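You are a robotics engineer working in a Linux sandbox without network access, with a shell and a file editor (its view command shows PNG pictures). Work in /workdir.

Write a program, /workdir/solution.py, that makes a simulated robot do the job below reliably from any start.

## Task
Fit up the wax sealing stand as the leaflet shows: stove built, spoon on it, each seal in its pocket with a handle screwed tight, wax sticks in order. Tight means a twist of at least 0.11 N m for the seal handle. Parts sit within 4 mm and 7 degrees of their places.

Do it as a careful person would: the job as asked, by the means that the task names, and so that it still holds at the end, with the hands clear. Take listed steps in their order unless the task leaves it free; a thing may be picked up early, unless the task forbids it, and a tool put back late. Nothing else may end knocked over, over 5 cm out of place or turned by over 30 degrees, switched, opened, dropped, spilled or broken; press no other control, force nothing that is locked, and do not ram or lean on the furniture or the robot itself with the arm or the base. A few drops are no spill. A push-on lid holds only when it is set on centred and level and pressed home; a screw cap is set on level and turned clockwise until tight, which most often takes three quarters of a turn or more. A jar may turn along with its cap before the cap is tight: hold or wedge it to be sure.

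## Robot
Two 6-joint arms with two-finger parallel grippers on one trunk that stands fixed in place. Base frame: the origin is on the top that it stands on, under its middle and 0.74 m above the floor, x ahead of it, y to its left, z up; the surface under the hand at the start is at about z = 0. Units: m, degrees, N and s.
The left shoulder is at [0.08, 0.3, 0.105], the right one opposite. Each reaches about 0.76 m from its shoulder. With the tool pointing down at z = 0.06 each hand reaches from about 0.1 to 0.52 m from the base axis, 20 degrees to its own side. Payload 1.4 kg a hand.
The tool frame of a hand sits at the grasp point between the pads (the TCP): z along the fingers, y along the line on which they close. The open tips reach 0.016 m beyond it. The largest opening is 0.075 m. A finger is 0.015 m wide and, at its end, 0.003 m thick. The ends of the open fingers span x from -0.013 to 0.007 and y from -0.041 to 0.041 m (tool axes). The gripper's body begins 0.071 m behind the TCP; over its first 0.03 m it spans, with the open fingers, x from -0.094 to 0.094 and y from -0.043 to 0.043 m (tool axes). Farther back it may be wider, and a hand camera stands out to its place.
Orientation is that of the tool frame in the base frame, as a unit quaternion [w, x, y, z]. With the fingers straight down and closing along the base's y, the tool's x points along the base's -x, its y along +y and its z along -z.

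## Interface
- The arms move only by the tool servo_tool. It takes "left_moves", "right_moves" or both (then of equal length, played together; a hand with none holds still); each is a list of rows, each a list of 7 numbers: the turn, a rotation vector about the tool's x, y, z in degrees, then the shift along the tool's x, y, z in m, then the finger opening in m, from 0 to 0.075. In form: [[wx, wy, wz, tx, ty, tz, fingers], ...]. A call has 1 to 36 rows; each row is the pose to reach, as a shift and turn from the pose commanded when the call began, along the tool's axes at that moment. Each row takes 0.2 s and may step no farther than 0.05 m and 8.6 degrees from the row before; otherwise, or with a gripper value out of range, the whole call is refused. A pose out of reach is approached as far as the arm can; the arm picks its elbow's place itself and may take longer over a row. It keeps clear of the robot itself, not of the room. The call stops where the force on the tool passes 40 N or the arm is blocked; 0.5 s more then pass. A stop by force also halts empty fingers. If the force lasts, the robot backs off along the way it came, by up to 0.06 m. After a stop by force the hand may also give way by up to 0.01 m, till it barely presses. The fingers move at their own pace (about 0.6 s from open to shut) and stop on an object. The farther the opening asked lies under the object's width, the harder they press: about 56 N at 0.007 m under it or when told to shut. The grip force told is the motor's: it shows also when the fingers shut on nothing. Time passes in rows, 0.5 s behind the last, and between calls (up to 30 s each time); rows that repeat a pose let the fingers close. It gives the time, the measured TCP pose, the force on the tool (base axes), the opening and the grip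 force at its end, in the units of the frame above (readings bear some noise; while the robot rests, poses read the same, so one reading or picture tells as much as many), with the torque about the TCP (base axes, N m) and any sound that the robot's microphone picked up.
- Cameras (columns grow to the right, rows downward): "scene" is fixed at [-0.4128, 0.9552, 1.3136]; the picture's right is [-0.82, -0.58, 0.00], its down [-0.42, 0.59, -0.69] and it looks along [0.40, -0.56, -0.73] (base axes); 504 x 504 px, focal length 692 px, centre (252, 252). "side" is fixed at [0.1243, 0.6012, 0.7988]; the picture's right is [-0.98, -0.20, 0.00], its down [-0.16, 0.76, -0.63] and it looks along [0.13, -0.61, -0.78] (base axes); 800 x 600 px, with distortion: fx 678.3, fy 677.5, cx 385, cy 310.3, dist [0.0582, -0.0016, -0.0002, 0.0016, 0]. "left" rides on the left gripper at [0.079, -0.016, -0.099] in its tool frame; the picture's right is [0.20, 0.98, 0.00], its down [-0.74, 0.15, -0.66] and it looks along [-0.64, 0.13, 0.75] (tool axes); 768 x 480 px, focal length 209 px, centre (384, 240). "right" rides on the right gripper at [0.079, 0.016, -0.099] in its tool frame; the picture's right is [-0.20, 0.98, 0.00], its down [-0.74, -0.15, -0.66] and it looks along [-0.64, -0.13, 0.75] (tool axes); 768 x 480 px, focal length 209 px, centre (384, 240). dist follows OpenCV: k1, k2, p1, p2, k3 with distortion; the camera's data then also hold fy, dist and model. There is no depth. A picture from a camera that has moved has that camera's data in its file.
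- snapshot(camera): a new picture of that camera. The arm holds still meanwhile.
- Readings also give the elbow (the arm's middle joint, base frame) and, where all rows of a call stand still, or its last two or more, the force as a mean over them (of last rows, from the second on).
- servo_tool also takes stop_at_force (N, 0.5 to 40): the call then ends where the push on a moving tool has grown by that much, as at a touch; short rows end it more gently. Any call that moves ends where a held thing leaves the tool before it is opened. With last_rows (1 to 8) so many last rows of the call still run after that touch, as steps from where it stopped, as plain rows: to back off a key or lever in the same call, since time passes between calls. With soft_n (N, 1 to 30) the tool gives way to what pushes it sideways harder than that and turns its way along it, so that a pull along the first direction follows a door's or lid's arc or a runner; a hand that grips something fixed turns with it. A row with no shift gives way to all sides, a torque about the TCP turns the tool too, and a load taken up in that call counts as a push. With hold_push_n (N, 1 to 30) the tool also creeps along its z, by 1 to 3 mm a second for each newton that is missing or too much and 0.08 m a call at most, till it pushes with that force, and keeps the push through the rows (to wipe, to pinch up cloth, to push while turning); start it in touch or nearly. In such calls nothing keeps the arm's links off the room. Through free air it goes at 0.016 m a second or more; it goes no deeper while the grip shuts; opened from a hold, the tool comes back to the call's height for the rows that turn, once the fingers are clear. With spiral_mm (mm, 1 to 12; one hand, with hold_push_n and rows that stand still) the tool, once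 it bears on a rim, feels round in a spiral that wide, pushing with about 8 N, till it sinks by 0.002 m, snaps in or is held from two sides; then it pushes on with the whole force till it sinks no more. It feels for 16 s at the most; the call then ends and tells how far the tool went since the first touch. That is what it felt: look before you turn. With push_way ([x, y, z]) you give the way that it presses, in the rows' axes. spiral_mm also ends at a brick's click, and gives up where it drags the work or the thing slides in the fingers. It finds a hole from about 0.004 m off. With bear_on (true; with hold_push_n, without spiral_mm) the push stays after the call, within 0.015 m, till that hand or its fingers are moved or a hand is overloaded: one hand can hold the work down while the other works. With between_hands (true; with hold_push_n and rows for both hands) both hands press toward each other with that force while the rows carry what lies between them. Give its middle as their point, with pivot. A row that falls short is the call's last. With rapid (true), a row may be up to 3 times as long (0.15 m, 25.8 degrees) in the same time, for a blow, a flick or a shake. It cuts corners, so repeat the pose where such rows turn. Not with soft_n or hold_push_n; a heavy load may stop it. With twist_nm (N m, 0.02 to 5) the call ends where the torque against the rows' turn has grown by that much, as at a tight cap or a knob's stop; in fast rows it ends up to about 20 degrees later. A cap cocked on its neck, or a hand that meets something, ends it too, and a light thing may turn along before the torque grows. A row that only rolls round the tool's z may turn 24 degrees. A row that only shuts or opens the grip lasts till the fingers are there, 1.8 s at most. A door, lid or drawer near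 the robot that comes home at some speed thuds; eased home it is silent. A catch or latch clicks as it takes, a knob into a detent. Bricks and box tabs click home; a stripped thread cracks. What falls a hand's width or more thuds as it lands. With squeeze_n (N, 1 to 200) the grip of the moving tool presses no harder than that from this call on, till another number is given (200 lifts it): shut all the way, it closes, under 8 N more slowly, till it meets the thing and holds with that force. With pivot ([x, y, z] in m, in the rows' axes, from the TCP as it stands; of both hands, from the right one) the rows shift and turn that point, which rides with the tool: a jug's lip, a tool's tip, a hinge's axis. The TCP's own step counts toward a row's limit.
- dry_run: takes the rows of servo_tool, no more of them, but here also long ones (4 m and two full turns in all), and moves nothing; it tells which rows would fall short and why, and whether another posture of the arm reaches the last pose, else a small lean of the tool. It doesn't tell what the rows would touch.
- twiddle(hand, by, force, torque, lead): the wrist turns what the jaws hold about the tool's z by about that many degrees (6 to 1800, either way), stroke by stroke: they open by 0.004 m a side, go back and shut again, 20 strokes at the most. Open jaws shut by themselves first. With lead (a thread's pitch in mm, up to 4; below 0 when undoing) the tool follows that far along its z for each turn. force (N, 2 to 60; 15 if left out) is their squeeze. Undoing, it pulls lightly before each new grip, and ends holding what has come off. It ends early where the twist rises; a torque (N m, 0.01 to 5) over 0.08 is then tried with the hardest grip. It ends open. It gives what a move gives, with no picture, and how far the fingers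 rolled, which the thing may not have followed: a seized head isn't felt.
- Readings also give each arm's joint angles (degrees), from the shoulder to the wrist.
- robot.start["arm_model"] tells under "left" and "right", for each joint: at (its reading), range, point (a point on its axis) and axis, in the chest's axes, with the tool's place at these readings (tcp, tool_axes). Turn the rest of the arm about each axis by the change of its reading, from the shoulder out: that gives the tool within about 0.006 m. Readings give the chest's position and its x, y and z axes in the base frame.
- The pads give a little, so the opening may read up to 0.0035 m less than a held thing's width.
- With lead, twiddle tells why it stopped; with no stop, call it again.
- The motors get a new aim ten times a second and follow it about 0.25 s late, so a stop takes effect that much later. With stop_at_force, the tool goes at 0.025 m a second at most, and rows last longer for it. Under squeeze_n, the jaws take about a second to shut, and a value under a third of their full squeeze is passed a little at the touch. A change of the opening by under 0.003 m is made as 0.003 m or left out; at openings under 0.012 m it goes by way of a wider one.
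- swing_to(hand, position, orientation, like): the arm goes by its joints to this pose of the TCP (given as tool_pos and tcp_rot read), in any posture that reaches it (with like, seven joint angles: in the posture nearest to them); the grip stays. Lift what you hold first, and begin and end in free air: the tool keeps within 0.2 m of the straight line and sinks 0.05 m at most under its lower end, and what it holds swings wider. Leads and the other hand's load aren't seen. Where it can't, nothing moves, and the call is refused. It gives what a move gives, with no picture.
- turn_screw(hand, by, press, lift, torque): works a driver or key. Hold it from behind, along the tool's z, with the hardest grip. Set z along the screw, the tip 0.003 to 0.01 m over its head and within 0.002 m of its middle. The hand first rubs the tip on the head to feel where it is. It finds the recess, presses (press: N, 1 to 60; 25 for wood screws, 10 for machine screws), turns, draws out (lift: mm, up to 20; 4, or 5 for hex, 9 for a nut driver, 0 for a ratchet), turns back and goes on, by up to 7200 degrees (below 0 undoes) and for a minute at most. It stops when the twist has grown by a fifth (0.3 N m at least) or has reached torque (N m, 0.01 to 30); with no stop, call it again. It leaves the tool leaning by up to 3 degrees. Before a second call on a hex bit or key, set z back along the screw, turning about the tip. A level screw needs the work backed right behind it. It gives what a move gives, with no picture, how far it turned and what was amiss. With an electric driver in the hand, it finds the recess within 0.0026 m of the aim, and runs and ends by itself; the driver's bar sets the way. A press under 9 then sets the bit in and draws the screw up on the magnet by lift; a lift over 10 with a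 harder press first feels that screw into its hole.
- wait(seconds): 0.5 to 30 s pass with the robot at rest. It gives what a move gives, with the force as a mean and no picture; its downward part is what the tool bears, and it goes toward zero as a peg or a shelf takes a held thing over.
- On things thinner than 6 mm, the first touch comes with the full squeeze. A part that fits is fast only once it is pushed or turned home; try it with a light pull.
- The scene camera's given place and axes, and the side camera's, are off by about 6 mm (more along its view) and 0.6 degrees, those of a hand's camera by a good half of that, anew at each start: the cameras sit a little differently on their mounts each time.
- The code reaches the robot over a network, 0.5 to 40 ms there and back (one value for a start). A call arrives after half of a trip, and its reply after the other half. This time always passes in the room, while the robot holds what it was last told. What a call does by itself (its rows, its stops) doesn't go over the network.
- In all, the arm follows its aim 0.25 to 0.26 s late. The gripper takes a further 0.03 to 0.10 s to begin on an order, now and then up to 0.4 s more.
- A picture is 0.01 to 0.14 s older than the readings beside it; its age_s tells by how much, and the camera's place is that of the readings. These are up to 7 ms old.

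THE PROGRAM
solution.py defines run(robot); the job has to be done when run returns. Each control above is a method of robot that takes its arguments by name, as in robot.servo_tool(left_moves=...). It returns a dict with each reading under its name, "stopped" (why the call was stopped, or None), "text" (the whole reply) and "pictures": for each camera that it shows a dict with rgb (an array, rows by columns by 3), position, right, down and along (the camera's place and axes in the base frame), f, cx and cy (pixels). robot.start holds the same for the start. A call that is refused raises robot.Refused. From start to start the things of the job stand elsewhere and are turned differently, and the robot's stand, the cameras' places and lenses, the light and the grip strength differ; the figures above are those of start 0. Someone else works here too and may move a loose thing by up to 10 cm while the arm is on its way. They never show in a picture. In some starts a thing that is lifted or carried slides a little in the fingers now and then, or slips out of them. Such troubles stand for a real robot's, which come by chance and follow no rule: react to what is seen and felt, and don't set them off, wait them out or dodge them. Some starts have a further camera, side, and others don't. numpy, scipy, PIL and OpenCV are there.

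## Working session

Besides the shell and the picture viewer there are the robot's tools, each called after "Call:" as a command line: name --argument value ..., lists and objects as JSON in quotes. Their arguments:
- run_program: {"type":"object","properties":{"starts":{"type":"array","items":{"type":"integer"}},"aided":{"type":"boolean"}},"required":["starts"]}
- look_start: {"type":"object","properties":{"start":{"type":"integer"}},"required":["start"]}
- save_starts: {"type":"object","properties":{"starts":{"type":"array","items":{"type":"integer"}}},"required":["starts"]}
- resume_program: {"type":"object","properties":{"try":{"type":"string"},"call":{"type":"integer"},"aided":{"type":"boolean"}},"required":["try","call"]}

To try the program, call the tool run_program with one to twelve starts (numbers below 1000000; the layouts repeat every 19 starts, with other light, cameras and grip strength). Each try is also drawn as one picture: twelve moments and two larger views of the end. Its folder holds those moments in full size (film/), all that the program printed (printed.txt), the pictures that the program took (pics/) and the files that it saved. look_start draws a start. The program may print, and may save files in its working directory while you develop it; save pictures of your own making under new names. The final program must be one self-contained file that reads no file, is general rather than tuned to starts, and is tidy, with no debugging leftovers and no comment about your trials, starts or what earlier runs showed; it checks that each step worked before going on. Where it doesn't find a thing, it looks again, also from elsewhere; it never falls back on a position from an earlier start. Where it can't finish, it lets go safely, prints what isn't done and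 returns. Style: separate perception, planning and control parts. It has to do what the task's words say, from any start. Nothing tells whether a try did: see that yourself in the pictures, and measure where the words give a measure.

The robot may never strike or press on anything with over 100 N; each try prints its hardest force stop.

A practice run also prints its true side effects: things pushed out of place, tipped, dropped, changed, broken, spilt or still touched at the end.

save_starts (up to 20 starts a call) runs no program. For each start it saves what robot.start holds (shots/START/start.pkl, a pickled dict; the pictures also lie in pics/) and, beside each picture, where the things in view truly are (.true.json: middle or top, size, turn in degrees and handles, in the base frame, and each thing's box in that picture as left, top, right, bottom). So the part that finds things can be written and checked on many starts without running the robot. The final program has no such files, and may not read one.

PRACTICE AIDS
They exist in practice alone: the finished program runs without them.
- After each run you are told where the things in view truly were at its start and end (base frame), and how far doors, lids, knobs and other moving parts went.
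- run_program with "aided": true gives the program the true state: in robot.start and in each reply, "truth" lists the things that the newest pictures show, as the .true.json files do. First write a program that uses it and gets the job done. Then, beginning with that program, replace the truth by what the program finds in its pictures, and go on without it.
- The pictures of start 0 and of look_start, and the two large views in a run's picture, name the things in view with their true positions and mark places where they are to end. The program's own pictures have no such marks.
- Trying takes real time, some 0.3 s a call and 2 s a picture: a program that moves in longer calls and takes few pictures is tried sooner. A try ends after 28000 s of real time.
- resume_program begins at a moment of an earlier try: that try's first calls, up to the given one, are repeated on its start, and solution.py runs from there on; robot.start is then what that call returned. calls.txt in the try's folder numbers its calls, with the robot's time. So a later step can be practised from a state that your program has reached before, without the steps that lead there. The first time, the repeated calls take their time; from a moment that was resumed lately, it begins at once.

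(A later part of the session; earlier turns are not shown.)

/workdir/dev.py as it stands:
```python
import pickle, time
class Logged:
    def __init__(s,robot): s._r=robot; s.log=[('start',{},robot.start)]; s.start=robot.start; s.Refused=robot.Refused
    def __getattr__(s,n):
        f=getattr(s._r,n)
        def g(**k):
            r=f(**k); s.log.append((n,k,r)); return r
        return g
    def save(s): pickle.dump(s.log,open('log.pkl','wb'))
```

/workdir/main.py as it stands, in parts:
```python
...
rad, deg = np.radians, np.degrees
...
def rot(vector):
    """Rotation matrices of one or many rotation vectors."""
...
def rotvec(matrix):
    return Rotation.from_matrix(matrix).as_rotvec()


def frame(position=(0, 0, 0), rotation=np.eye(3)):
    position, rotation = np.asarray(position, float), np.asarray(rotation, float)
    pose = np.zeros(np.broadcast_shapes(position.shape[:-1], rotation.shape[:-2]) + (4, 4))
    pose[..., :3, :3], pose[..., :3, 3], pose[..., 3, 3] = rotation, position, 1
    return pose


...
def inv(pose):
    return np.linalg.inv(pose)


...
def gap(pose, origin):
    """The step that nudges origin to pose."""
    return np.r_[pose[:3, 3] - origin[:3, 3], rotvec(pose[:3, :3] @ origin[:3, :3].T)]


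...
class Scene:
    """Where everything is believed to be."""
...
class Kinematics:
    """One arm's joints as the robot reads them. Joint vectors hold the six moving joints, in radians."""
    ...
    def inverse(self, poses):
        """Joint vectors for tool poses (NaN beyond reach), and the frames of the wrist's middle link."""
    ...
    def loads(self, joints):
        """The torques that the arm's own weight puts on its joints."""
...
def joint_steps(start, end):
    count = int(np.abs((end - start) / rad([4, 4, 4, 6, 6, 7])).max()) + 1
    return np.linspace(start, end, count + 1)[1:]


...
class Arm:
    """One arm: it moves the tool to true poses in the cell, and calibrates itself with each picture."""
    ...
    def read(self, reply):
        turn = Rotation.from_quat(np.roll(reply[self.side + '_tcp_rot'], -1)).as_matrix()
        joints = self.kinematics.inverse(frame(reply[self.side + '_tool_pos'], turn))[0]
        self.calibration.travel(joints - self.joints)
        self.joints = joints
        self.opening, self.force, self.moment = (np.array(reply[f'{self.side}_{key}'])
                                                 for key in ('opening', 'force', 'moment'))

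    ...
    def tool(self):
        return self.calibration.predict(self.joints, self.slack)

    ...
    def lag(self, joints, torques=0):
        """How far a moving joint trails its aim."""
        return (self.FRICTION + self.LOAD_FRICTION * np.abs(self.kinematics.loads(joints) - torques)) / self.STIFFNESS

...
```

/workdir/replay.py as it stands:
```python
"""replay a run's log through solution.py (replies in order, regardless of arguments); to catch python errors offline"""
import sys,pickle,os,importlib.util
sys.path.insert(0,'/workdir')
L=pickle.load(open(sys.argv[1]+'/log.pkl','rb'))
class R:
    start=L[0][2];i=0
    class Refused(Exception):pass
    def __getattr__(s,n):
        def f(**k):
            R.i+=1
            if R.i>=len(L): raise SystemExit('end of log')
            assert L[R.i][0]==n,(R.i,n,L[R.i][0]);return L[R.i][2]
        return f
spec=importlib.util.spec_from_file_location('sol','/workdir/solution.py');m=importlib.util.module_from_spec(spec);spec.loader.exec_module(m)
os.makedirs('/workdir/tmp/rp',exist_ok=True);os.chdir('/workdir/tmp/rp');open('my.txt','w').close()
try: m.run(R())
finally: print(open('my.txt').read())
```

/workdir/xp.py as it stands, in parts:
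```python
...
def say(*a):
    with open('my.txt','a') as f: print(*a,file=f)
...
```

```bash
cd /workdir; cat runs/010_start0/my.txt
```

```text
plan 0.8346078777923502 [ 40.7  19.5  98.2  39.2 108.3  35.4]
  pick None [0.  0.6 0.7] [ 0.1 -0.5  0.1] 87 0.73 [112  21   3 197]
  pick 0.012 [-0.5 -0.1  0.5] [-0.1  0.3  0.1] 174 0.75 [ 62   2   3 189]
  pick 0 [ 0.8 -1.8  0.9] [ 0.2  0.2 -0.5] 261 0.75 [ 20   0   4 167]
  pick 0 [-1.3 -1.3 -2.9] [-0.1 -0.  -0.2] 342 0.74 [ 13   0   2 168]
  gripped 0.0214 33.0
   in hand [-0.1 -0.  -0.1] [ 0.  -0.1 -0. ] 47 0.60
   in hand [ 0. -0.  0.] [ 0. -0. -0.] 47 0.61
   in hand [-0. -0.  0.] [ 0.  -0.1 -0. ] 47 0.59
    hover [-2.1  1.   5.4] [8.3 0.3 0.2] [ 2.3  1.5 -1.6] [ 0.3  0.1 -0.9]
    touch [-2.3  0.2  0. ] [ 8.1 -0.   0.1] [ 0.7 -1.2  3.8] [ 0.1  0.1 -0.1]
    slide [ 0.3 -0.2 -2.6] [ 8.1 -0.  -0. ] [5.  3.4 0.2] [ 0.  -0.1  0.6]
    up    [ 0.8 -0.5 -5.5] [-0.   0.2  0.1] [-0.5 -0.3 -2.2] [ 0.  -0.1 -0.4]
    down  [ 0.7 -0.5 -5.5] [-0.2  0.4  0.4] [-1.3 -0.6  4.4] [-0.  -0.  -1.4]
truth (array([ 0., -0.,  0.]), 0.0, 0)
reyaw 0.7495132072344046 234
plan 1.4476470014852731 [ 38.7   0.3 123.    7.2  96.    4.4] 50.00000000009616
  pick None [-0.5 -1.  -0.4] [-0.2 -0.3 -0.6] 101 0.70 [ 19   0  19 291]
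  pick 0.012 [-0.5  1.3 -0.3] [-0.3  0.1  1.1] 202 0.67 [  8   0  17 283]
  pick 0 [-0.2  0.5  0.8] [0.5 0.2 0.1] 304 0.65 [  0   0  14 274]
  gripped 0.024 33.1
   in hand [-0.3 -0.2 -0.1] [ 0.1 -0.2 -0.1] 69 0.50
   in hand [-0.1 -0.1  0. ] [ 0.1 -0.1 -0. ] 69 0.53
   in hand [-0.  -0.2 -0.2] [ 0.1  0.1 -0.1] 69 0.66
   in hand [ 0.1 -0.2 -0.1] [ 0.1  0.2 -0.1] 69 0.71
    hover [-0.5 -1.6  6.6] [-0.4  0.4 -0.1] [ 0.3 -0.5  1.2] [0. 3. 1.] (array([ 0. , -0. ,  0.1]), -176.0, 1) (array([ 0., -0.,  0.]), 0.0, 0)
   in hand [ 0.  -0.1 -0.1] [ 0.1  0.1 -0. ] 69 0.72
    hover [-3.3  0.2  3.1] [-0.2  0.6  0.1] [ 1.1 -0.7  0.5] [-1.  5.  2.] (array([ 0. , -0. ,  0.1]), -176.0, 1) (array([ 0., -0.,  0.]), 0.0, 0)
   in hand [ 0.  -0.1 -0.1] [ 0.   0.1 -0. ] 69 0.74
    hover [-0.5 -0.6  1.5] [-0.1  0.   0. ] [-0.2 -0.4  0.2] [ 0.  2. -2.] (array([ 0. , -0. ,  0.1]), -176.0, 1) (array([ 0., -0.,  0.]), 0.0, 0)
   in hand [-0.1 -0.   0. ] [ 0.  -0.1  0. ] 68 0.73
    down [-1.3 -0.6 -6.8] [ 0.   0.3 -0. ] [-0.6 -0.2  3.6] [-6.  5. -1.] (array([ 0. , -0. ,  0.1]), -176.0, 0) (array([ 0., -0.,  0.]), 0.0, 0)
   in hand [-0.1 -0.   0. ] [-0. -0.  0.] 68 0.64
    turn 10 [-1.2 -0.4 -6.7] [-0.3  0.4 -9.2] [-0.5 -1.7  0.2] [ 7. -4.  6.] (array([ 0. , -0. ,  0.1]), 175.0, 0) (array([ 0., -0.,  0.]), -1.0, 0)
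   in hand [-0.1  0.   0.1] [-0.  -0.1  0. ] 68 0.68
    turn 20 [-1.1 -0.1 -6.7] [ -0.4   0.4 -19.1] [ 0.2 -1.4 -0.1] [ 4. -2.  4.] (array([ 0. , -0. ,  0.1]), 165.0, 0) (array([ 0., -0.,  0.]), -1.0, 0)
   in hand [-0.   0.   0.1] [-0. -0.  0.] 69 0.61
    turn 30 [-0.9  0.  -6.8] [ -0.2   0.5 -28.9] [-0.2 -0.7 -0.6] [ 8. -8.  2.] (array([ 0. , -0. ,  0.1]), 155.0, 0) (array([ 0., -0.,  0.]), -1.0, 0)
   in hand [0. 0. 0.] [-0. -0.  0.] 69 0.60
    turn 40 [-0.6  0.4 -6.8] [ -0.6   0.3 -38.9] [ 0.  -1.6 -0.1] [ 8. -1.  4.] (array([ 0. , -0. ,  0.1]), 145.0, 1) (array([ 0., -0.,  0.]), -2.0, 1)
(array([ 0. , -0. ,  0.1]), 144.0, 0)
```

```bash
cd /workdir; cat > tmp/an.py <<'E'
import sys;sys.path.insert(0,'/workdir')
import main,numpy as np
from main import deg
f0=main.Arm.follow;s0=main.Arm.send
np.set_printoptions(suppress=True,precision=2,linewidth=220,sign=' ',floatmode='fixed')
def send(s,aims,**o):
    r=s0(s,aims,**o);s._a=s.aim.copy();return r
def follow(s,path,**o):
    q0=s.joints.copy();l0=s.aim-s.joints;r=f0(s,path,**o)
    P=lambda v:' '.join('%5.2f'%x for x in np.clip(deg(v),-9,9))
    print('want',P(path[-1]-q0),'| err',P(s.joints-s.calibration.PLAY*s.slack-path[-1]),'| lead',P(s._a-s.joints),'| lag',P(s.lag(s.joints)*s.slack));return r
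main.Arm.send=send;main.Arm.follow=follow
sys.argv=['x','runs/010_start0'];exec(open('replay.py').read().replace("print(open('my.txt').read())","pass"))
E
OMP_NUM_THREADS=1 python tmp/an.py
```

```text
want  9.00 -9.00  3.47  1.68  1.37  8.29 | err  0.01  0.10  0.26 -0.35 -0.00  0.19 | lead  0.35  1.02 -1.17  0.84  0.56  0.49 | lag  0.36  1.12 -0.91  0.56  0.64  0.69
want  9.00 -1.93  6.98 -9.00  9.00  9.00 | err -0.04  0.23  0.03  0.17 -0.31 -0.51 | lead  0.40  0.90  0.93 -0.99  1.03  1.20 | lag  0.36  1.13  0.95 -0.81  0.72  0.69
want  2.58 -4.45  6.96  7.62 -9.00 -9.00 | err  0.22 -0.21  0.04 -0.06  0.10  0.62 | lead  0.08 -0.77  0.82  0.61 -0.67 -1.31 | lag  0.36 -1.01  0.92  0.55 -0.65 -0.69
want -9.00 -7.22  9.00 -9.00  6.06  9.00 | err -0.19  0.14 -0.26 -0.01 -0.04 -0.31 | lead -0.16 -1.01  1.25 -1.05  0.70  1.00 | lag -0.36 -0.94  0.99 -1.06  0.66  0.69
want -9.00 -6.50  2.75  9.00 -4.40 -9.00 | err  0.02 -0.11  0.16 -0.28 -0.41  0.07 | lead -0.38 -0.64  0.75  0.83 -0.23 -0.76 | lag -0.36 -0.74  0.92  0.55 -0.64 -0.69
want  9.00 -9.00  9.00 -9.00  9.00  9.00 | err  0.22 -0.30  0.33 -0.40  0.33  0.24 | lead  0.14  0.87  0.67 -0.85  0.38  0.44 | lag  0.36  0.56  0.98 -1.15  0.71  0.69
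want -0.36  1.65  3.08 -4.24 -0.31 -0.15 | err  0.07  0.14 -0.29  0.44  0.08  0.12 | lead -0.39  0.44  1.25 -1.57 -0.76  0.54 | lag -0.36  0.58  0.96 -1.13 -0.71  0.69
want  0.23  0.95  2.41 -3.65  0.25 -0.04 | err -0.55  0.02 -0.23  0.29 -0.27 -0.02 | lead  0.09  0.57  1.18 -1.42  0.95  0.72 | lag -0.36  0.59  0.95 -1.13  0.71  0.69
want  0.80 -0.02  0.25 -0.36  0.17 -0.16 | err -0.05 -0.10  0.77 -0.62  0.17  0.13 | lead  0.41  0.68  0.25 -0.56  0.72  0.64 | lag  0.36  0.58  0.95 -1.13  0.71  0.69
want -0.17 -2.52 -5.50  8.02 -0.12 -0.11 | err -0.03  0.39 -0.00  0.87 -0.09  0.03 | lead  0.25 -0.96 -0.98  0.27  0.45  0.39 | lag  0.36 -0.57 -0.97  1.10  0.71  0.69
want  9.00  9.00 -9.00  9.00  7.55  9.00 | err -0.16 -0.05  0.07  0.19 -0.13 -0.26 | lead  0.52  1.30 -1.05  0.83  0.90  0.95 | lag  0.36  1.25 -0.98  1.01  0.77  0.69
want -0.22 -5.92  9.00 -9.00 -0.58  0.32 | err  0.17  0.40 -0.80  0.77 -0.16  0.30 | lead  0.29 -1.55  1.78 -1.98 -0.60  0.46 | lag  0.36 -1.16  0.98 -1.20 -0.76  0.69
want -0.42 -0.18  1.11 -1.23  0.27 -0.43 | err -0.04 -0.32  0.54 -0.73  0.06 -0.24 | lead -0.28 -0.89  0.44 -0.48  0.68 -0.41 | lag -0.36 -1.14  0.98 -1.22  0.77 -0.69
want -0.16 -1.26 -5.33  6.59 -0.12  0.11 | err -0.13 -0.97  0.23 -0.52 -0.16 -0.33 | lead  0.26 -0.22 -1.21  1.55  0.43 -0.39 | lag  0.36 -1.24 -0.98  1.06  0.78 -0.69
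want -9.00 -9.00  9.00  9.00 -9.00 -9.00 | err -0.31 -0.61  0.35  0.97 -0.75 -0.32 | lead -0.05  1.20  0.61  0.50  0.12 -0.37 | lag -0.36  0.58  0.93  0.66 -0.64 -0.69
want  9.00  7.20 -5.61 -2.45  0.87  0.33 | err  0.31  0.51 -0.43 -0.02  0.24  0.56 | lead  0.05  0.20 -0.50 -0.66  0.40  0.06 | lag  0.36  0.72 -0.94 -0.68  0.63  0.69
want -9.00 -9.00  9.00 -9.00 -9.00  9.00 | err  0.03 -0.46  0.35 -0.56 -0.00  0.52 | lead -0.39  0.78  0.60 -0.32 -0.87  0.17 | lag -0.36  0.31  0.88 -0.64 -0.87  0.69
want  0.45  3.21  2.63 -5.30  0.21 -0.49 | err  0.41 -0.09 -0.10  0.21  0.19 -0.27 | lead -0.10  0.43  0.95 -0.83  0.68 -0.37 | lag  0.36  0.34  0.85 -0.62  0.87 -0.69
want -0.31  1.87  2.17 -4.48 -0.21  1.25 | err  0.10  0.12 -0.36  0.71  0.11  0.22 | lead -0.43  0.23  1.19 -1.34 -0.98  0.46 | lag -0.36  0.35  0.83 -0.62 -0.87  0.69
want  0.31 -5.06 -5.14  9.00  0.14  0.05 | err  0.04  0.93 -0.08 -0.57  0.00 -0.06 | lead  0.29 -1.25 -0.80  1.21 -0.59  0.67 | lag  0.36 -0.33 -0.88  0.63 -0.87  0.69
want  9.00  9.00 -9.00 -9.00  9.00 -9.00 | err  0.85  0.23  0.65 -1.03  0.80 -0.33 | lead -0.49  0.71 -1.71 -0.63 -0.13 -0.36 | lag  0.36  0.94 -1.03 -1.58  0.68 -0.69
want -1.07  0.05  0.89 -0.86 -0.89  0.89 | err -0.09  0.17 -0.08  0.32 -0.08 -0.14 | lead -0.27  0.77  1.11 -1.90 -0.59  0.83 | lag -0.36  0.94  1.03 -1.57 -0.67  0.69
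want  0.28  0.04  0.85 -1.43  0.11 -0.03 | err  0.21 -0.12 -0.02  0.64 -0.07  0.22 | lead  0.12  0.82  1.12 -2.22 -0.57  0.62 | lag  0.36  0.94  1.03 -1.57 -0.67  0.69
want -0.42  0.10  0.27 -0.99  0.16 -0.33 | err  0.03 -0.08  0.46 -0.43  0.04 -0.01 | lead -0.35  0.98  0.63 -1.54 -0.64 -0.65 | lag -0.36  0.94  1.02 -1.58 -0.67 -0.69
```

```bash
cd /workdir; cat > tmp/an2.py <<'E'
import sys;sys.path.insert(0,'/workdir')
from main import *
import pickle
L=pickle.load(open(sys.argv[1]+'/log.pkl','rb'));h=sys.argv[2];s=L[0][2]
K=Kinematics(s['arm_model'][h],s['chest position'])
def pose(r): return frame(r[h+'_tool_pos'],Rotation.from_quat(np.roll(r[h+'_tcp_rot'],-1)).as_matrix())
def cam(p): return frame(p['position'],rot(rotvec(np.transpose([p[k] for k in('right','down','along')]))))
C=pose(s);M=inv(C)@cam(s['pictures'][h]);q=K.inverse(C)[0];qc=q
P=lambda v:' '.join('%5.2f'%x for x in np.clip(deg(v),-9,9))
out=''
for n,k,r in L[1:]:
    if n=='servo_tool' and h+'_moves' in k:
        print(out);row=np.array(k[h+'_moves'][-1]);C=C@frame(row[3:6],rot(rad(row[:3])));c=K.inverse(C)[0];q=K.inverse(pose(r))[0]
        lag=([0.5, 0.25, 0.36, 0.075, 0.11, 0.12]+.19*np.abs(K.loads(q)))/[80,80,80,10,10,10]
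        out='dcmd '+P(c-qc)+' | lead '+P(c-q)+' | lag '+P(lag[1:4]);qc=c
    elif n=='snapshot' and h in r['pictures']:
        out+=' | later '+P(K.inverse(cam(r['pictures'][h])@inv(M))[0]-q)
E
python tmp/an2.py runs/010_start0 right; python - <<'E'
import pickle
L=pickle.load(open('/workdir/runs/010_start0/log.pkl','rb'));print(L[5][2]['text']);print(L[6][2]['text']);print({k:v for k,v in L[6][2].get('pictures',{}).get('right',{}).items() if k!='rgb'}, L[5][2]['right_tool_pos'],L[5][2]['right_tcp_rot'])
E
```

```text
dcmd  9.00 -9.00  2.54  2.23  2.05  9.00 | lead  0.35  1.01 -1.16  0.84  0.56  0.49 | lag  1.12  0.91  0.56 | later -0.16 -0.02  0.01  0.09 -0.01 -0.12
dcmd  9.00 -1.93  9.00 -9.00  9.00  9.00 | lead  0.42  0.74  0.84 -0.84  0.98  1.09 | lag  1.13  0.95  0.81 | later  0.00 -0.13  0.22 -0.12  0.06  0.04
dcmd  2.73 -6.53  6.94  9.00 -9.00 -9.00 | lead  0.18 -1.09  0.75  0.54 -0.53 -0.99 | lag  1.01  0.92  0.55 | later -0.27 -0.11  0.11 -0.02  0.02 -0.27
dcmd -9.00 -7.16  9.00 -9.00  7.36  9.00 | lead -0.28 -1.14  1.08 -1.12  0.69  0.87 | lag  0.94  0.99  1.06 | later -0.14 -0.12  0.25 -0.14 -0.04 -0.07
dcmd -9.00 -6.34  2.68  9.00 -5.96 -9.00 | lead -0.40 -0.84  0.82  0.76 -0.34 -0.72 | lag  0.74  0.92  0.55 | later -0.09  0.02 -0.00  0.02  0.07 -0.09
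dcmd  9.00 -9.00  9.00 -9.00  9.00  9.00 | lead  0.08  0.70  0.69 -0.71  0.53  0.34 | lag  0.56  0.98  1.15 | later  0.01 -0.10  0.21 -0.14  0.07 -0.01
dcmd -1.15  1.57  3.20 -4.36 -1.71 -0.00 | lead -0.61  0.45  1.07 -1.20 -0.83  0.26 | lag  0.58  0.96  1.13 | later -0.04 -0.14  0.22 -0.13  0.01 -0.07
dcmd -0.00  1.02  2.35 -3.59  1.81  0.23 | lead -0.13  0.47  1.20 -1.37  0.88  0.43 | lag  0.59  0.95  1.13 | later -0.06 -0.14  0.26 -0.15  0.04 -0.03
dcmd  1.24 -0.00  0.28 -0.39  0.22  0.00 | lead  0.19  0.56  0.43 -0.72  0.65  0.35 | lag  0.58  0.95  1.13 | later  0.04 -0.06  0.17 -0.07  0.09  0.05
dcmd  0.00  0.00  0.00  0.00  0.00  0.00 | lead -0.00  0.55  0.35 -0.65  0.28  0.13 | lag  0.58  0.95  1.13 | later -0.10 -0.09  0.22 -0.16 -0.07 -0.15
dcmd  0.01 -3.71 -7.19  9.00  0.00  0.01 | lead  0.04 -1.01 -1.30  0.47  0.38  0.12 | lag  0.57  0.97  1.10 | later -0.04 -0.10  0.21 -0.11 -0.01  0.03
dcmd  9.00  9.00 -9.00  9.00  8.22  9.00 | lead  0.42  0.86 -1.63  0.82  1.06  0.70 | lag  1.25  0.98  1.01 | later -0.05 -0.04  0.18 -0.10 -0.06 -0.03
dcmd -0.01 -8.35  9.00 -9.00 -2.29  0.38 | lead  0.30 -1.94  1.26 -2.25 -0.37  0.35 | lag  1.16  0.98  1.20 | later  0.06 -0.14  0.39 -0.32  0.06  0.10
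dcmd -1.20 -0.13  0.89 -1.06  1.70 -1.63 | lead -0.27 -1.55  0.47 -1.30  0.88 -0.51 | lag  1.14  0.98  1.22 | later  0.05 -0.03  0.18 -0.06  0.02  0.05
dcmd  1.05  3.32  0.90  1.07 -2.01  1.63 | lead  0.36  1.09  0.93  0.40 -0.76  0.75 | lag  1.15  0.98  1.21 | later -0.02 -0.01  0.16 -0.04 -0.00  0.07
dcmd -0.07 -2.49  1.51  3.44  0.37 -0.50 | lead  0.26 -0.97  1.36  4.42 -0.49  0.24 | lag  1.14  0.97  1.21 | later  0.06 -0.11  0.26 -0.12  0.12  0.13
dcmd  0.30  8.83 -9.00  9.00  2.08 -1.57 | lead  0.14  1.13 -0.92  3.65  0.58 -1.12 | lag  1.26  0.96  1.02 | later  0.02 -0.04  0.12 -0.04 -0.04 -0.03
dcmd  0.06  0.54  2.28 -4.74 -0.25  0.43 | lead  0.07  1.58  1.38 -1.01  0.17 -0.55 | lag  1.26  0.96  1.02 | later  0.05 -0.05  0.13  0.00  0.05  0.08
dcmd  0.29 -0.99 -0.86 -0.20  0.85 -0.23 | lead  0.20  0.59  0.59 -1.27  0.67 -0.74 | lag  1.26  0.96  1.02
dcmd  0.00  0.00  0.00  0.00  0.00  0.00 | lead  0.13  0.61  0.61 -0.80  0.52 -0.80 | lag  1.26  0.96  1.03
dcmd  0.04 -3.79 -7.32  8.26  0.01  0.02 | lead  0.30 -0.92 -1.58  1.33  0.69 -0.45 | lag  1.24  0.98  1.06 | later  0.04 -0.10  0.35 -0.19  0.09  0.12
dcmd -9.00 -9.00  9.00  9.00 -9.00 -9.00 | lead  0.17  1.04  0.42  0.48 -0.12 -0.10 | lag  0.58  0.93  0.66 | later  0.18 -0.09  0.05  0.08  0.11  0.18
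dcmd  9.00  7.32 -7.52 -3.73  2.10  1.41 | lead  0.27  0.62 -1.03 -0.72  0.75  0.31 | lag  0.72  0.94  0.68 | later -0.01  0.02 -0.06  0.13  0.03 -0.05
dcmd -9.00 -9.00  9.00 -9.00 -9.00  9.00 | lead -0.24  1.02  0.32 -0.58 -0.86  0.16 | lag  0.31  0.88  0.64 | later  0.72 -0.21 -0.11 -0.06  0.18  0.81
dcmd  1.28  3.11  2.70 -5.40  2.08 -1.79 | lead  0.01  0.98  0.45 -0.84  0.69 -0.76 | lag  0.34  0.85  0.62 | later  0.52 -0.18 -0.08 -0.06  0.09  0.59
dcmd -1.02  1.89  2.13 -4.47 -1.89  2.42 | lead -0.63  0.86  0.74 -1.47 -0.98  0.07 | lag  0.35  0.83  0.62 | later  0.58 -0.44 -0.00 -0.03  0.12  0.73
dcmd  0.00 -0.00  0.00  0.00  0.00  0.00 | lead -0.42  0.72  0.45 -0.51 -0.56  0.00 | lag  0.35  0.83  0.63 | later  0.67 -0.25 -0.10 -0.09  0.15  0.81
dcmd  1.04 -5.76 -6.59  9.00  0.00  0.24 | lead  0.10 -0.89 -0.90  0.64 -0.58  0.14 | lag  0.33  0.88  0.63 | later  0.57 -0.33 -0.05 -0.04  0.12  0.79
dcmd  9.00  9.00 -9.00 -9.00  9.00 -9.00 | lead  0.22  0.88 -1.43 -1.45  0.83 -1.82 | lag  0.73  1.02  1.45
dcmd  9.00  9.00 -8.48 -8.07  9.00 -9.00 | lead -0.02  0.61 -1.17 -1.00  0.54 -0.82 | lag  0.94  1.03  1.58 | later -0.12 -0.09  0.30 -0.20 -0.01 -0.08
dcmd -1.72  0.13  3.19 -1.19 -2.13  2.26 | lead -0.41  0.49  1.18 -1.59 -0.49  0.59 | lag  0.94  1.03  1.57 | later -0.11 -0.16  0.46 -0.38 -0.04 -0.09
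dcmd  1.12 -0.00  0.89 -1.16 -0.00  0.09 | lead  0.04  0.53  1.20 -1.90 -0.42  0.38 | lag  0.94  1.03  1.57 | later -0.09 -0.18  0.45 -0.31  0.00 -0.08
dcmd -1.03  0.21  0.27 -1.05 -0.01 -1.72 | lead -0.43  0.69  0.71 -1.47 -0.49 -0.88 | lag  0.94  1.02  1.58 | later -0.14 -0.05  0.28 -0.19 -0.11 -0.10
dcmd -0.02  0.91  1.72  0.72 -0.14  1.67 | lead -0.40  1.05  1.14  0.80 -0.40  0.40 | lag  0.94  1.02  1.58 | later -0.12 -0.07  0.36 -0.25 -0.06 -0.03
dcmd  4.25  1.25 -3.58  4.85  9.00  8.81 | lead  0.47  0.99 -0.43  2.96  1.41  1.16 | lag  0.97  1.01  1.54 | later -0.00 -0.10  0.44 -0.40  0.09  0.06
dcmd  2.82  2.31 -3.22  4.28  9.00  9.00 | lead  0.50  1.02 -0.42  2.80  1.34  1.18 | lag  1.01  1.01  1.48 | later  0.03 -0.09  0.40 -0.30  0.13  0.11
dcmd  2.35  3.36 -4.78  6.56  8.00  9.00 | lead  0.56  1.28 -0.66  2.88  1.42  1.62 | lag  1.06  1.00  1.37 | later  0.04 -0.04  0.34 -0.27  0.19  0.21
dcmd  1.83  4.41 -6.46  9.00  6.58  9.00 | lead  0.40  1.23 -0.60  2.66  0.82  1.76 | lag  1.13  0.99  1.21 | later  0.08  0.07  0.22 -0.15  0.12  0.30
dcmd -0.10 -0.37 -0.19 -1.54  0.33 -1.28 | lead  0.28  0.67 -0.48  0.55  0.79 -0.61 | lag  1.13  0.99  1.20
time_s: 8.9
left_tool_pos: [0.3968, 0.2937, 0.1214]
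left_tcp_rot: [0.004, -0.003, 1.0, -0.007]
left_force: [-0.3, 1.7, -0.5]
left_moment: [0.01, -0.01, 0.0]
left_opening: 0.0749
left_gripper_force: 0.0
left_joint angles: [0.6, 23.9, 0.0, 76.3, 79.2, 89.2, 0.8]
left_elbow: [0.187, 0.299, 0.3459]
right_tool_pos: [0.2569, -0.09, 0.1405]
right_tcp_rot: [0.033, -0.558, 0.828, 0.031]
right_force: [0.1, 0.6, 1.0]
right_moment: [-0.05, -0.04, -0.03]
right_opening: 0.0749
right_gripper_force: 0.1
right_joint angles: [48.3, 8.3, 0.0, 91.5, 75.6, 87.6, -19.5]
right_elbow: [0.0989, -0.257, 0.3659]
right joints allow a turn about the tool's z of: [150.0, -100.0]
chest position: [0.0, -0.0003, 0.1049]
chest axes: [[1.0, 0.0, 0.0], [0.0, 1.0, 0.0], [0.0, 0.0, 1.0]]
taken
{'position': array([ 0.2111, -0.1654,  0.2316]), 'right': array([-0.8317,  0.5544,  0.0315]), 'down': array([0.4049, 0.5666, 0.7176]), 'along': array([ 0.3799,  0.6096, -0.6957]), 'f': 208.7, 'cx': 384.0, 'cy': 240.0, 'age_s': 0.025} [0.2569, -0.09, 0.1405] [0.033, -0.558, 0.828, 0.031]
```

```bash
cd /workdir; cat > tmp/an3.py <<'E'
import sys;sys.path.insert(0,'/workdir')
from main import *
import pickle
L=pickle.load(open(sys.argv[1]+'/log.pkl','rb'));h=sys.argv[2];s=L[0][2]
K=Kinematics(s['arm_model'][h],s['chest position'])
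def pose(r): return frame(r[h+'_tool_pos'],Rotation.from_quat(np.roll(r[h+'_tcp_rot'],-1)).as_matrix())
def cam(p): return frame(p['position'],rot(rotvec(np.transpose([p[k] for k in('right','down','along')]))))
C=pose(s);M=inv(C)@cam(s['pictures'][h]);print(M[:3,3]*1e3,deg(K.rest),deg(K.inverse(C)[0]).round(2),K.tool[:3,3]-C[:3,3])
P=lambda v:' '.join('%5.2f'%x for x in v)
out=''
for n,k,r in L[1:60]:
    if n=='servo_tool' and h+'_moves' in k:
        print(out);T=pose(r);q=K.inverse(T)[0];qj=np.array(r[h+'_joint angles'])[K.MOVING]
        out='ik-j '+P(deg(q)-qj)+' chest '+P((np.array(r['chest position'])-s['chest position'])*1e3)+' '+P(deg(rotvec(np.array(r['chest axes']).T)))
    elif n=='snapshot' and h in r['pictures']:
        g=gap(inv(T)@cam(r['pictures'][h]),M);out+=' | cam '+P(g[:3]*1e3)+' '+P(deg(g[3:]))
E
python tmp/an3.py runs/010_start0 right
```

```text
[ 77.68568514  16.82345772 -98.16295429] [ 0.46 25.4  73.55 81.63 89.39  0.77] [ 0.48 25.36 73.56 81.65 89.42  0.82] [ 1.e-04  0.e+00 -2.e-04]

ik-j  0.04 -0.02 -0.05 -0.06  0.01  0.01 chest  0.00  0.00  0.00  0.00  0.00  0.00 | cam  0.12 -0.91 -0.23  0.01  0.08  0.04
ik-j -0.00  0.11 -0.11  0.08  0.04  0.04 chest  0.00  0.00  0.00  0.00  0.00  0.00 | cam  0.38 -0.24  0.24  0.02 -0.06  0.05
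ik-j  0.07  0.11 -0.17  0.11 -0.10  0.01 chest  0.00  0.00  0.00  0.00  0.00  0.00 | cam  0.92 -1.30 -0.14  0.05 -0.02 -0.00
ik-j  0.05 -0.00 -0.06  0.03  0.04  0.06 chest  0.00  0.00  0.00  0.00  0.00  0.00 | cam  0.60 -0.72  0.35  0.02  0.00  0.05
ik-j  0.08 -0.04 -0.01 -0.01 -0.09  0.08 chest  0.00  0.00  0.00  0.00  0.00  0.00 | cam  0.02 -0.50 -0.00  0.08  0.04  0.00
ik-j  0.04  0.04 -0.11  0.04 -0.08  0.08 chest  0.00  0.00  0.00  0.00  0.00  0.00 | cam  0.65 -0.25  0.39  0.06 -0.05 -0.02
ik-j -0.02  0.06 -0.09  0.07 -0.02  0.05 chest  0.00  0.00  0.00  0.00  0.00  0.00 | cam  0.68 -0.46  0.26  0.02 -0.05 -0.03
ik-j  0.09  0.06 -0.08  0.05  0.08  0.11 chest  0.00  0.00  0.00  0.00  0.00  0.00 | cam  0.85 -0.50  0.33  0.05 -0.03  0.03
ik-j  0.01 -0.03 -0.02  0.01  0.03 -0.01 chest  0.00  0.00  0.00  0.00  0.00  0.00 | cam  0.72 -0.11  0.23  0.08  0.01  0.01
ik-j  0.10 -0.02 -0.04  0.04  0.10  0.21 chest  0.00  0.00  0.00  0.00  0.00  0.00 | cam  0.64 -0.64  0.34 -0.03 -0.01 -0.05
ik-j  0.07  0.02 -0.08  0.09  0.10  0.04 chest  0.00  0.00  0.00  0.00  0.00  0.00 | cam  0.70 -0.20  0.31  0.01  0.01  0.06
ik-j  0.11  0.06 -0.00  0.04  0.15  0.03 chest  0.00  0.00  0.00  0.00  0.00  0.00 | cam  0.40 -0.42  0.34 -0.00  0.06  0.00
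ik-j  0.02  0.02 -0.16  0.18 -0.01 -0.04 chest  0.00  0.00  0.00  0.00  0.00  0.00 | cam  1.14 -0.15  0.37 -0.02 -0.08  0.06
ik-j  0.00 -0.01 -0.08 -0.04  0.03 -0.02 chest  0.00  0.00  0.00  0.00  0.00  0.00 | cam  0.86 -0.19  0.09  0.04  0.06 -0.01
ik-j  0.12 -0.03  0.06 -0.08  0.06  0.05 chest  0.00  0.00  0.00  0.00  0.00  0.00 | cam  0.62 -0.35  0.24  0.07  0.08  0.05
ik-j  0.05  0.04 -0.06  0.04 -0.04 -0.03 chest  0.00  0.00  0.00  0.00  0.00  0.00 | cam  0.87 -0.18  0.07  0.08 -0.04  0.08
ik-j  0.07 -0.02 -0.09  0.09  0.08  0.06 chest  0.00  0.00  0.00  0.00  0.00  0.00 | cam  0.51 -0.21  0.00 -0.02  0.06 -0.06
ik-j -0.01 -0.04 -0.00 -0.09  0.03  0.01 chest  0.00  0.00  0.00  0.00 -0.01  0.00 | cam  0.66 -0.04 -0.05  0.06  0.03  0.00
ik-j  0.06  0.06 -0.07  0.07  0.18 -0.01 chest  0.00  0.00  0.00  0.00  0.00  0.00
ik-j  0.02  0.05 -0.09  0.10  0.04  0.14 chest  0.00  0.00  0.00  0.00  0.00  0.00
ik-j -0.00 -0.01 -0.03  0.03 -0.02 -0.08 chest  0.00  0.00  0.00  0.00  0.00  0.00 | cam  1.06 -0.16  0.56  0.09 -0.01  0.07
ik-j -0.05 -0.06  0.07 -0.02 -0.03  0.04 chest  0.00  0.00  0.00  0.00  0.00  0.00 | cam  0.47  0.60 -0.19  0.09  0.05  0.01
ik-j  0.08 -0.12  0.10 -0.14 -0.00  0.15 chest  0.00  0.00  0.00  0.00  0.00  0.00 | cam  0.09 -0.15 -0.37  0.03  0.09 -0.04
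ik-j  0.01 -0.15  0.13 -0.08 -0.03  0.11 chest  0.00  0.00  0.00  0.00  0.00  0.00 | cam  1.93 -0.21  0.47  0.06 -0.09  0.01
ik-j  0.15 -0.20  0.09  0.08  0.09  0.15 chest  0.00  0.00  0.00  0.00  0.00  0.00 | cam  1.51 -0.05  0.18  0.00 -0.02 -0.02
ik-j  0.07 -0.08 -0.06  0.05 -0.03  0.13 chest  0.00  0.00  0.00  0.00  0.00  0.00 | cam  1.67 -0.44  0.01 -0.09 -0.03 -0.01
ik-j  0.06 -0.25  0.03  0.08  0.05  0.10 chest  0.00  0.00  0.00  0.00  0.00  0.00 | cam  1.91  0.06  0.31 -0.01 -0.05  0.02
ik-j  0.07 -0.01 -0.02  0.08 -0.02  0.00 chest  0.00  0.00  0.00  0.00  0.00  0.00 | cam  1.67 -0.22  0.05 -0.05 -0.03  0.08
ik-j  0.06  0.01  0.01 -0.06  0.04  0.06 chest  0.00  0.00  0.00  0.00  0.00  0.00
ik-j  0.04  0.01 -0.02 -0.08 -0.07 -0.01 chest  0.00  0.00  0.00  0.00  0.00  0.00 | cam  1.11 -0.81  0.18  0.08  0.02  0.00
```

```bash
cd /workdir; cp solution.py tmp/exp_handle.py; cat > solution.py <<'E'
import sys; sys.path.insert(0,'/workdir')
from xp import *
@wrapped
def run(robot):
    sc=Scene(); a=Arm(robot,'right',sc);K=a.kinematics
    P=lambda v:' '.join('%5.2f'%x for x in deg(v))
    def go(n,aims):
        r=a.send(aims);qj=rad(r['right_joint angles'])[K.MOVING];say(n.ljust(6),'lead',P(a.aim-qj),'| ik-j',P(a.joints-qj),'| lag',P(a.lag(qj)[1:4]))
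    for q in (rad([30,35,55,55,100,20]),rad([20,5,95,65,90,0])):
        d=rad([2,-3,8,-8,2,2]);q0=q-d
        go('far',list(joint_steps(a.aim,q0-d)));go('big',list(np.linspace(q0-d,q,5)[1:]))
        go('zero',[q]);go('zero5',[q]*5)
        s=np.sign(d)
        for k in range(1,7): go('fwd',[q+s*rad(.15)*k])
        q=a.aim
        for k in range(1,12): go('back',[q-s*rad(.3)*k])
        q=a.aim
        go('rev3',[q+s*rad(3)]);go('zero',[a.aim]);go('rev-3',[q]);go('zero',[a.aim])
        go('slow3',list(np.linspace(q,q+s*rad(3),8)[1:]));go('slow-3',list(np.linspace(a.aim,q,8)[1:]))
E
```

```text
(no output)
```

Call:
run_program --starts '[0]' --aided true

```text
start 0: the program ran to its end; ended at 50 s after 54 calls; force stops 0; side effects: none; picture: runs/011_start0/film.png
truly, at the start (base frame, m): tea light middle [0.249, 0.32, 0.016], turned -78.0 degrees; stove leg middle [0.327, 0.19, 0.044], turned -90.0 degrees; stove leg middle [0.372, 0.19, 0.044], turned -90.0 degrees; stove leg middle [0.417, 0.19, 0.044], turned -90.0 degrees; stove plate middle [0.158, 0.071, 0.013], turned -123.0 degrees; melting spoon middle [0.125, -0.116, 0.011], turned -111.0 degrees; square seal middle [0.294, -0.182, 0.023], turned 8.0 degrees; hexagon seal middle [0.448, -0.206, 0.023], turned 130.0 degrees; oval seal middle [0.285, -0.228, 0.023], turned 86.0 degrees; sealing wax stick middle [0.372, 0.255, 0.054], turned -90.0 degrees; sealing wax stick middle [0.417, 0.255, 0.054], turned -90.0 degrees; sealing wax stick middle [0.327, 0.255, 0.054], turned -90.0 degrees; seal handle middle [0.424, -0.344, 0.02], turned 30.0 degrees; seal handle middle [0.47, -0.294, 0.016], turned -48.0 degrees; seal handle middle [0.265, -0.371, 0.02], turned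 -54.0 degrees; sealing stand middle [0.357, -0.01, 0.051], turned -90.0 degrees
truly, at the end (base frame, m): tea light middle [0.249, 0.32, 0.016], turned -78.0 degrees; stove leg middle [0.327, 0.19, 0.044], turned -90.0 degrees; stove leg middle [0.372, 0.19, 0.044], turned -90.0 degrees; stove leg middle [0.417, 0.19, 0.044], turned -90.0 degrees; stove plate middle [0.158, 0.071, 0.013], turned -123.0 degrees; melting spoon middle [0.125, -0.116, 0.011], turned -111.0 degrees; square seal middle [0.294, -0.182, 0.023], turned 8.0 degrees; hexagon seal middle [0.448, -0.206, 0.023], turned 130.0 degrees; oval seal middle [0.285, -0.228, 0.023], turned 86.0 degrees; sealing wax stick middle [0.372, 0.255, 0.054], turned -90.0 degrees; sealing wax stick middle [0.417, 0.255, 0.054], turned -90.0 degrees; sealing wax stick middle [0.327, 0.255, 0.054], turned -90.0 degrees; seal handle middle [0.424, -0.344, 0.02], turned 30.0 degrees; seal handle middle [0.47, -0.294, 0.016], turned -48.0 degrees; seal handle middle [0.265, -0.371, 0.02], turned -54.0 degrees; sealing stand middle [0.357, -0.01, 0.051], turned -90.0 degrees
```

```bash
cd /workdir; cat runs/011_start0/my.txt
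```

```text
far    lead  0.20  1.00 -0.90 -1.00  1.00  0.90 | ik-j  0.03 -0.02  0.08 -0.14  0.09  0.11 | lag  1.58  0.94  1.15
big    lead  0.30 -1.70  0.70 -1.20  0.80  0.70 | ik-j  0.03  0.13 -0.29  0.13 -0.01  0.04 | lag  1.58  1.00  1.26
zero   lead  0.30 -1.40  0.20 -0.40  0.60  0.70 | ik-j  0.02 -0.07  0.21 -0.14 -0.06  0.05 | lag  1.58  1.00  1.27
zero5  lead  0.30 -1.40  0.10 -0.40  0.60  0.70 | ik-j  0.03 -0.10  0.15 -0.15 -0.05  0.06 | lag  1.58  1.00  1.27
fwd    lead  0.35 -1.55  0.35 -0.55  0.65  0.75 | ik-j  0.03 -0.00  0.08 -0.02  0.00  0.02 | lag  1.58  1.00  1.27
fwd    lead  0.30 -1.70  0.50 -0.70  0.80  0.80 | ik-j -0.01  0.07 -0.10  0.10  0.06 -0.06 | lag  1.58  1.00  1.27
fwd    lead  0.25 -1.25  0.05 -0.35  0.45  0.45 | ik-j  0.06 -0.00  0.05 -0.12  0.05  0.08 | lag  1.57  1.00  1.28
fwd    lead  0.30 -1.40  0.20 -0.50  0.50  0.60 | ik-j  0.05  0.20 -0.35  0.22  0.02  0.04 | lag  1.57  1.00  1.28
fwd    lead  0.35 -1.55  0.35 -0.65  0.65  0.65 | ik-j  0.06  0.17 -0.35  0.26  0.08  0.04 | lag  1.57  1.00  1.28
fwd    lead  0.30 -1.40  0.40 -0.80  0.60  0.70 | ik-j  0.02  0.06 -0.05 -0.01  0.10  0.00 | lag  1.57  1.00  1.28
back   lead  0.10 -1.10  0.10 -0.50  0.30  0.40 | ik-j  0.06  0.18 -0.21  0.13  0.02 -0.03 | lag  1.57  1.00  1.28
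back   lead -0.10 -0.80 -0.30 -0.10  0.00  0.10 | ik-j -0.02  0.21 -0.40  0.28 -0.01  0.05 | lag  1.57  1.00  1.28
back   lead -0.30 -0.60 -0.50  0.10 -0.30 -0.10 | ik-j  0.01  0.01 -0.07  0.04 -0.05  0.09 | lag  1.57  1.00  1.28
back   lead -0.40 -0.30 -0.80  0.40 -0.60 -0.40 | ik-j  0.08  0.13 -0.26  0.13  0.01  0.06 | lag  1.57  1.00  1.28
back   lead -0.20  0.00 -1.10  0.70 -0.40 -0.60 | ik-j  0.03  0.10 -0.17  0.06 -0.01 -0.10 | lag  1.57  1.00  1.28
back   lead -0.30  0.30 -1.30  1.00 -0.40 -0.60 | ik-j  0.01  0.25 -0.36  0.25  0.09 -0.08 | lag  1.57  1.00  1.28
back   lead -0.40  0.60 -1.70  1.30 -0.70 -0.70 | ik-j  0.03  0.09 -0.19  0.12 -0.01 -0.03 | lag  1.57  1.00  1.28
back   lead -0.20  0.80 -1.50  1.20 -0.40 -0.70 | ik-j  0.09 -0.05  0.07 -0.03  0.14  0.09 | lag  1.57  1.00  1.28
back   lead -0.40  1.10 -1.30  1.00 -0.70 -0.70 | ik-j  0.04 -0.03  0.16 -0.08 -0.06  0.07 | lag  1.57  1.00  1.28
back   lead -0.30  1.30 -1.40  1.10 -0.60 -0.70 | ik-j  0.01  0.08 -0.31  0.18 -0.04  0.05 | lag  1.57  1.00  1.28
back   lead -0.20  1.40 -1.40  1.10 -0.50 -0.80 | ik-j  0.06 -0.04  0.09 -0.08  0.08  0.01 | lag  1.57  1.00  1.28
rev3   lead  0.10 -1.40  1.30 -1.40  1.00  0.70 | ik-j  0.01  0.11 -0.22  0.10  0.15  0.04 | lag  1.57  1.00  1.28
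zero   lead  0.10 -1.40  0.90 -1.00  0.70  0.40 | ik-j -0.00  0.11 -0.28  0.13  0.09  0.00 | lag  1.57  1.00  1.28
rev-3  lead -0.20  0.90  0.00  0.70 -1.00 -1.20 | ik-j  0.09  0.13 -0.27  0.12  0.07  0.04 | lag  1.58  1.00  1.29
zero   lead  0.00  0.50  0.50 -0.10 -0.40 -0.60 | ik-j  0.02  0.13 -0.14  0.12  0.02  0.05 | lag  1.58  0.99  1.27
slow3  lead  0.50 -1.70  1.00 -1.50  1.10  0.70 | ik-j  0.08  0.07 -0.12  0.07  0.03 -0.02 | lag  1.58  1.00  1.27
slow-3 lead -0.30  1.20 -1.00  0.90 -0.50 -0.60 | ik-j -0.00 -0.06  0.04 -0.07 -0.07  0.05 | lag  1.58  1.00  1.28
far    lead -0.30 -1.40  1.30  1.40 -1.00 -1.60 | ik-j  0.14 -0.05 -0.02 -0.05  0.00  0.03 | lag  1.09  0.93  0.70
big    lead  0.20 -1.30  1.10 -2.20  0.90  0.70 | ik-j  0.08  0.11 -0.14  0.02  0.00  0.05 | lag  0.99  0.95  0.76
zero   lead  0.20 -1.30  1.00 -1.00  0.60  0.50 | ik-j  0.10  0.03 -0.07  0.01  0.05  0.15 | lag  1.00  0.95  0.79
zero5  lead  0.20 -1.30  1.00 -0.90  0.60  0.50 | ik-j  0.10  0.01 -0.05  0.11  0.05  0.16 | lag  1.00  0.95  0.79
fwd    lead  0.35 -1.45  1.15 -1.05  0.75  0.65 | ik-j  0.11 -0.02 -0.00  0.08  0.05  0.17 | lag  1.00  0.95  0.79
fwd    lead  0.50 -1.00  0.60 -0.60  0.70  0.70 | ik-j  0.13  0.10 -0.07  0.10  0.06  0.18 | lag  0.99  0.96  0.81
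fwd    lead  0.55 -1.15  0.65 -0.55  0.85  0.65 | ik-j  0.07 -0.00 -0.04  0.03 -0.00  0.02 | lag  0.99  0.96  0.81
fwd    lead  0.40 -1.20  0.60 -0.60  0.60  0.60 | ik-j  0.09  0.08 -0.14  0.00  0.03  0.09 | lag  0.99  0.96  0.81
fwd    lead  0.45 -1.35  0.75 -0.65  0.65  0.55 | ik-j  0.06  0.02 -0.10  0.02  0.10  0.05 | lag  0.99  0.96  0.81
fwd    lead  0.60 -1.50  0.90 -0.80  0.80  0.70 | ik-j  0.03  0.10 -0.19  0.13 -0.04  0.04 | lag  0.99  0.96  0.81
back   lead  0.30 -1.20  0.60 -0.50  0.50  0.40 | ik-j  0.10  0.01 -0.09  0.02  0.11  0.09 | lag  0.99  0.96  0.81
back   lead  0.00 -0.90  0.30 -0.20  0.20  0.10 | ik-j -0.02  0.07 -0.14  0.10 -0.06 -0.01 | lag  0.99  0.96  0.81
back   lead -0.10 -0.60  0.00  0.10  0.00 -0.20 | ik-j  0.04  0.04 -0.10  0.09  0.04  0.08 | lag  0.99  0.96  0.81
back   lead -0.30 -0.30 -0.30  0.40 -0.30 -0.40 | ik-j  0.08  0.03 -0.10  0.09  0.02  0.12 | lag  0.99  0.96  0.81
back   lead -0.20  0.00 -0.60  0.60 -0.50 -0.70 | ik-j  0.10  0.05 -0.12  0.00  0.07  0.11 | lag  0.99  0.96  0.81
back   lead -0.40  0.30 -0.90  0.90 -0.70 -0.70 | ik-j  0.10  0.02 -0.08 -0.03  0.01  0.09 | lag  0.99  0.96  0.81
back   lead -0.20  0.60 -1.10  0.90 -0.50 -0.50 | ik-j -0.02  0.03  0.08 -0.11 -0.02  0.16 | lag  0.99  0.96  0.80
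back   lead -0.30  0.90 -1.40  1.00 -0.70 -0.60 | ik-j  0.03  0.16 -0.13  0.12 -0.04 -0.00 | lag  0.99  0.96  0.80
back   lead -0.30  1.00 -1.40  0.90 -0.50 -0.60 | ik-j  0.09  0.09 -0.16  0.10  0.02 -0.00 | lag  0.99  0.95  0.79
back   lead -0.40  1.20 -1.60  1.00 -0.70 -0.70 | ik-j  0.01 -0.07  0.05 -0.05 -0.08 -0.06 | lag  0.99  0.95  0.79
back   lead -0.30  1.00 -1.50  1.00 -0.60 -0.60 | ik-j  0.08  0.05 -0.02  0.04 -0.06  0.04 | lag  1.00  0.95  0.78
rev3   lead  0.30 -1.10  0.40 -0.90  1.10  1.00 | ik-j  0.08  0.09 -0.19  0.14  0.05  0.05 | lag  0.98  0.96  0.80
zero   lead  0.20 -0.80  0.30 -0.50  0.40  0.40 | ik-j  0.08  0.03 -0.12 -0.01 -0.08  0.05 | lag  0.98  0.96  0.81
rev-3  lead -0.40  1.20 -1.50  1.30 -1.00 -1.10 | ik-j  0.04  0.05 -0.05  0.06  0.15  0.13 | lag  1.00  0.95  0.79
zero   lead -0.20  0.80 -1.30  0.60 -0.40 -0.50 | ik-j  0.12  0.02 -0.16  0.04  0.09  0.10 | lag  1.00  0.95  0.76
slow3  lead  0.40 -1.30  0.80 -0.90  0.80  1.00 | ik-j  0.02  0.02 -0.05 -0.03  0.02  0.08 | lag  0.99  0.96  0.80
slow-3 lead -0.40  1.20 -1.70  1.10 -0.80 -0.80 | ik-j  0.08  0.09 -0.03  0.04  0.03  0.16 | lag  0.99  0.95  0.78
```

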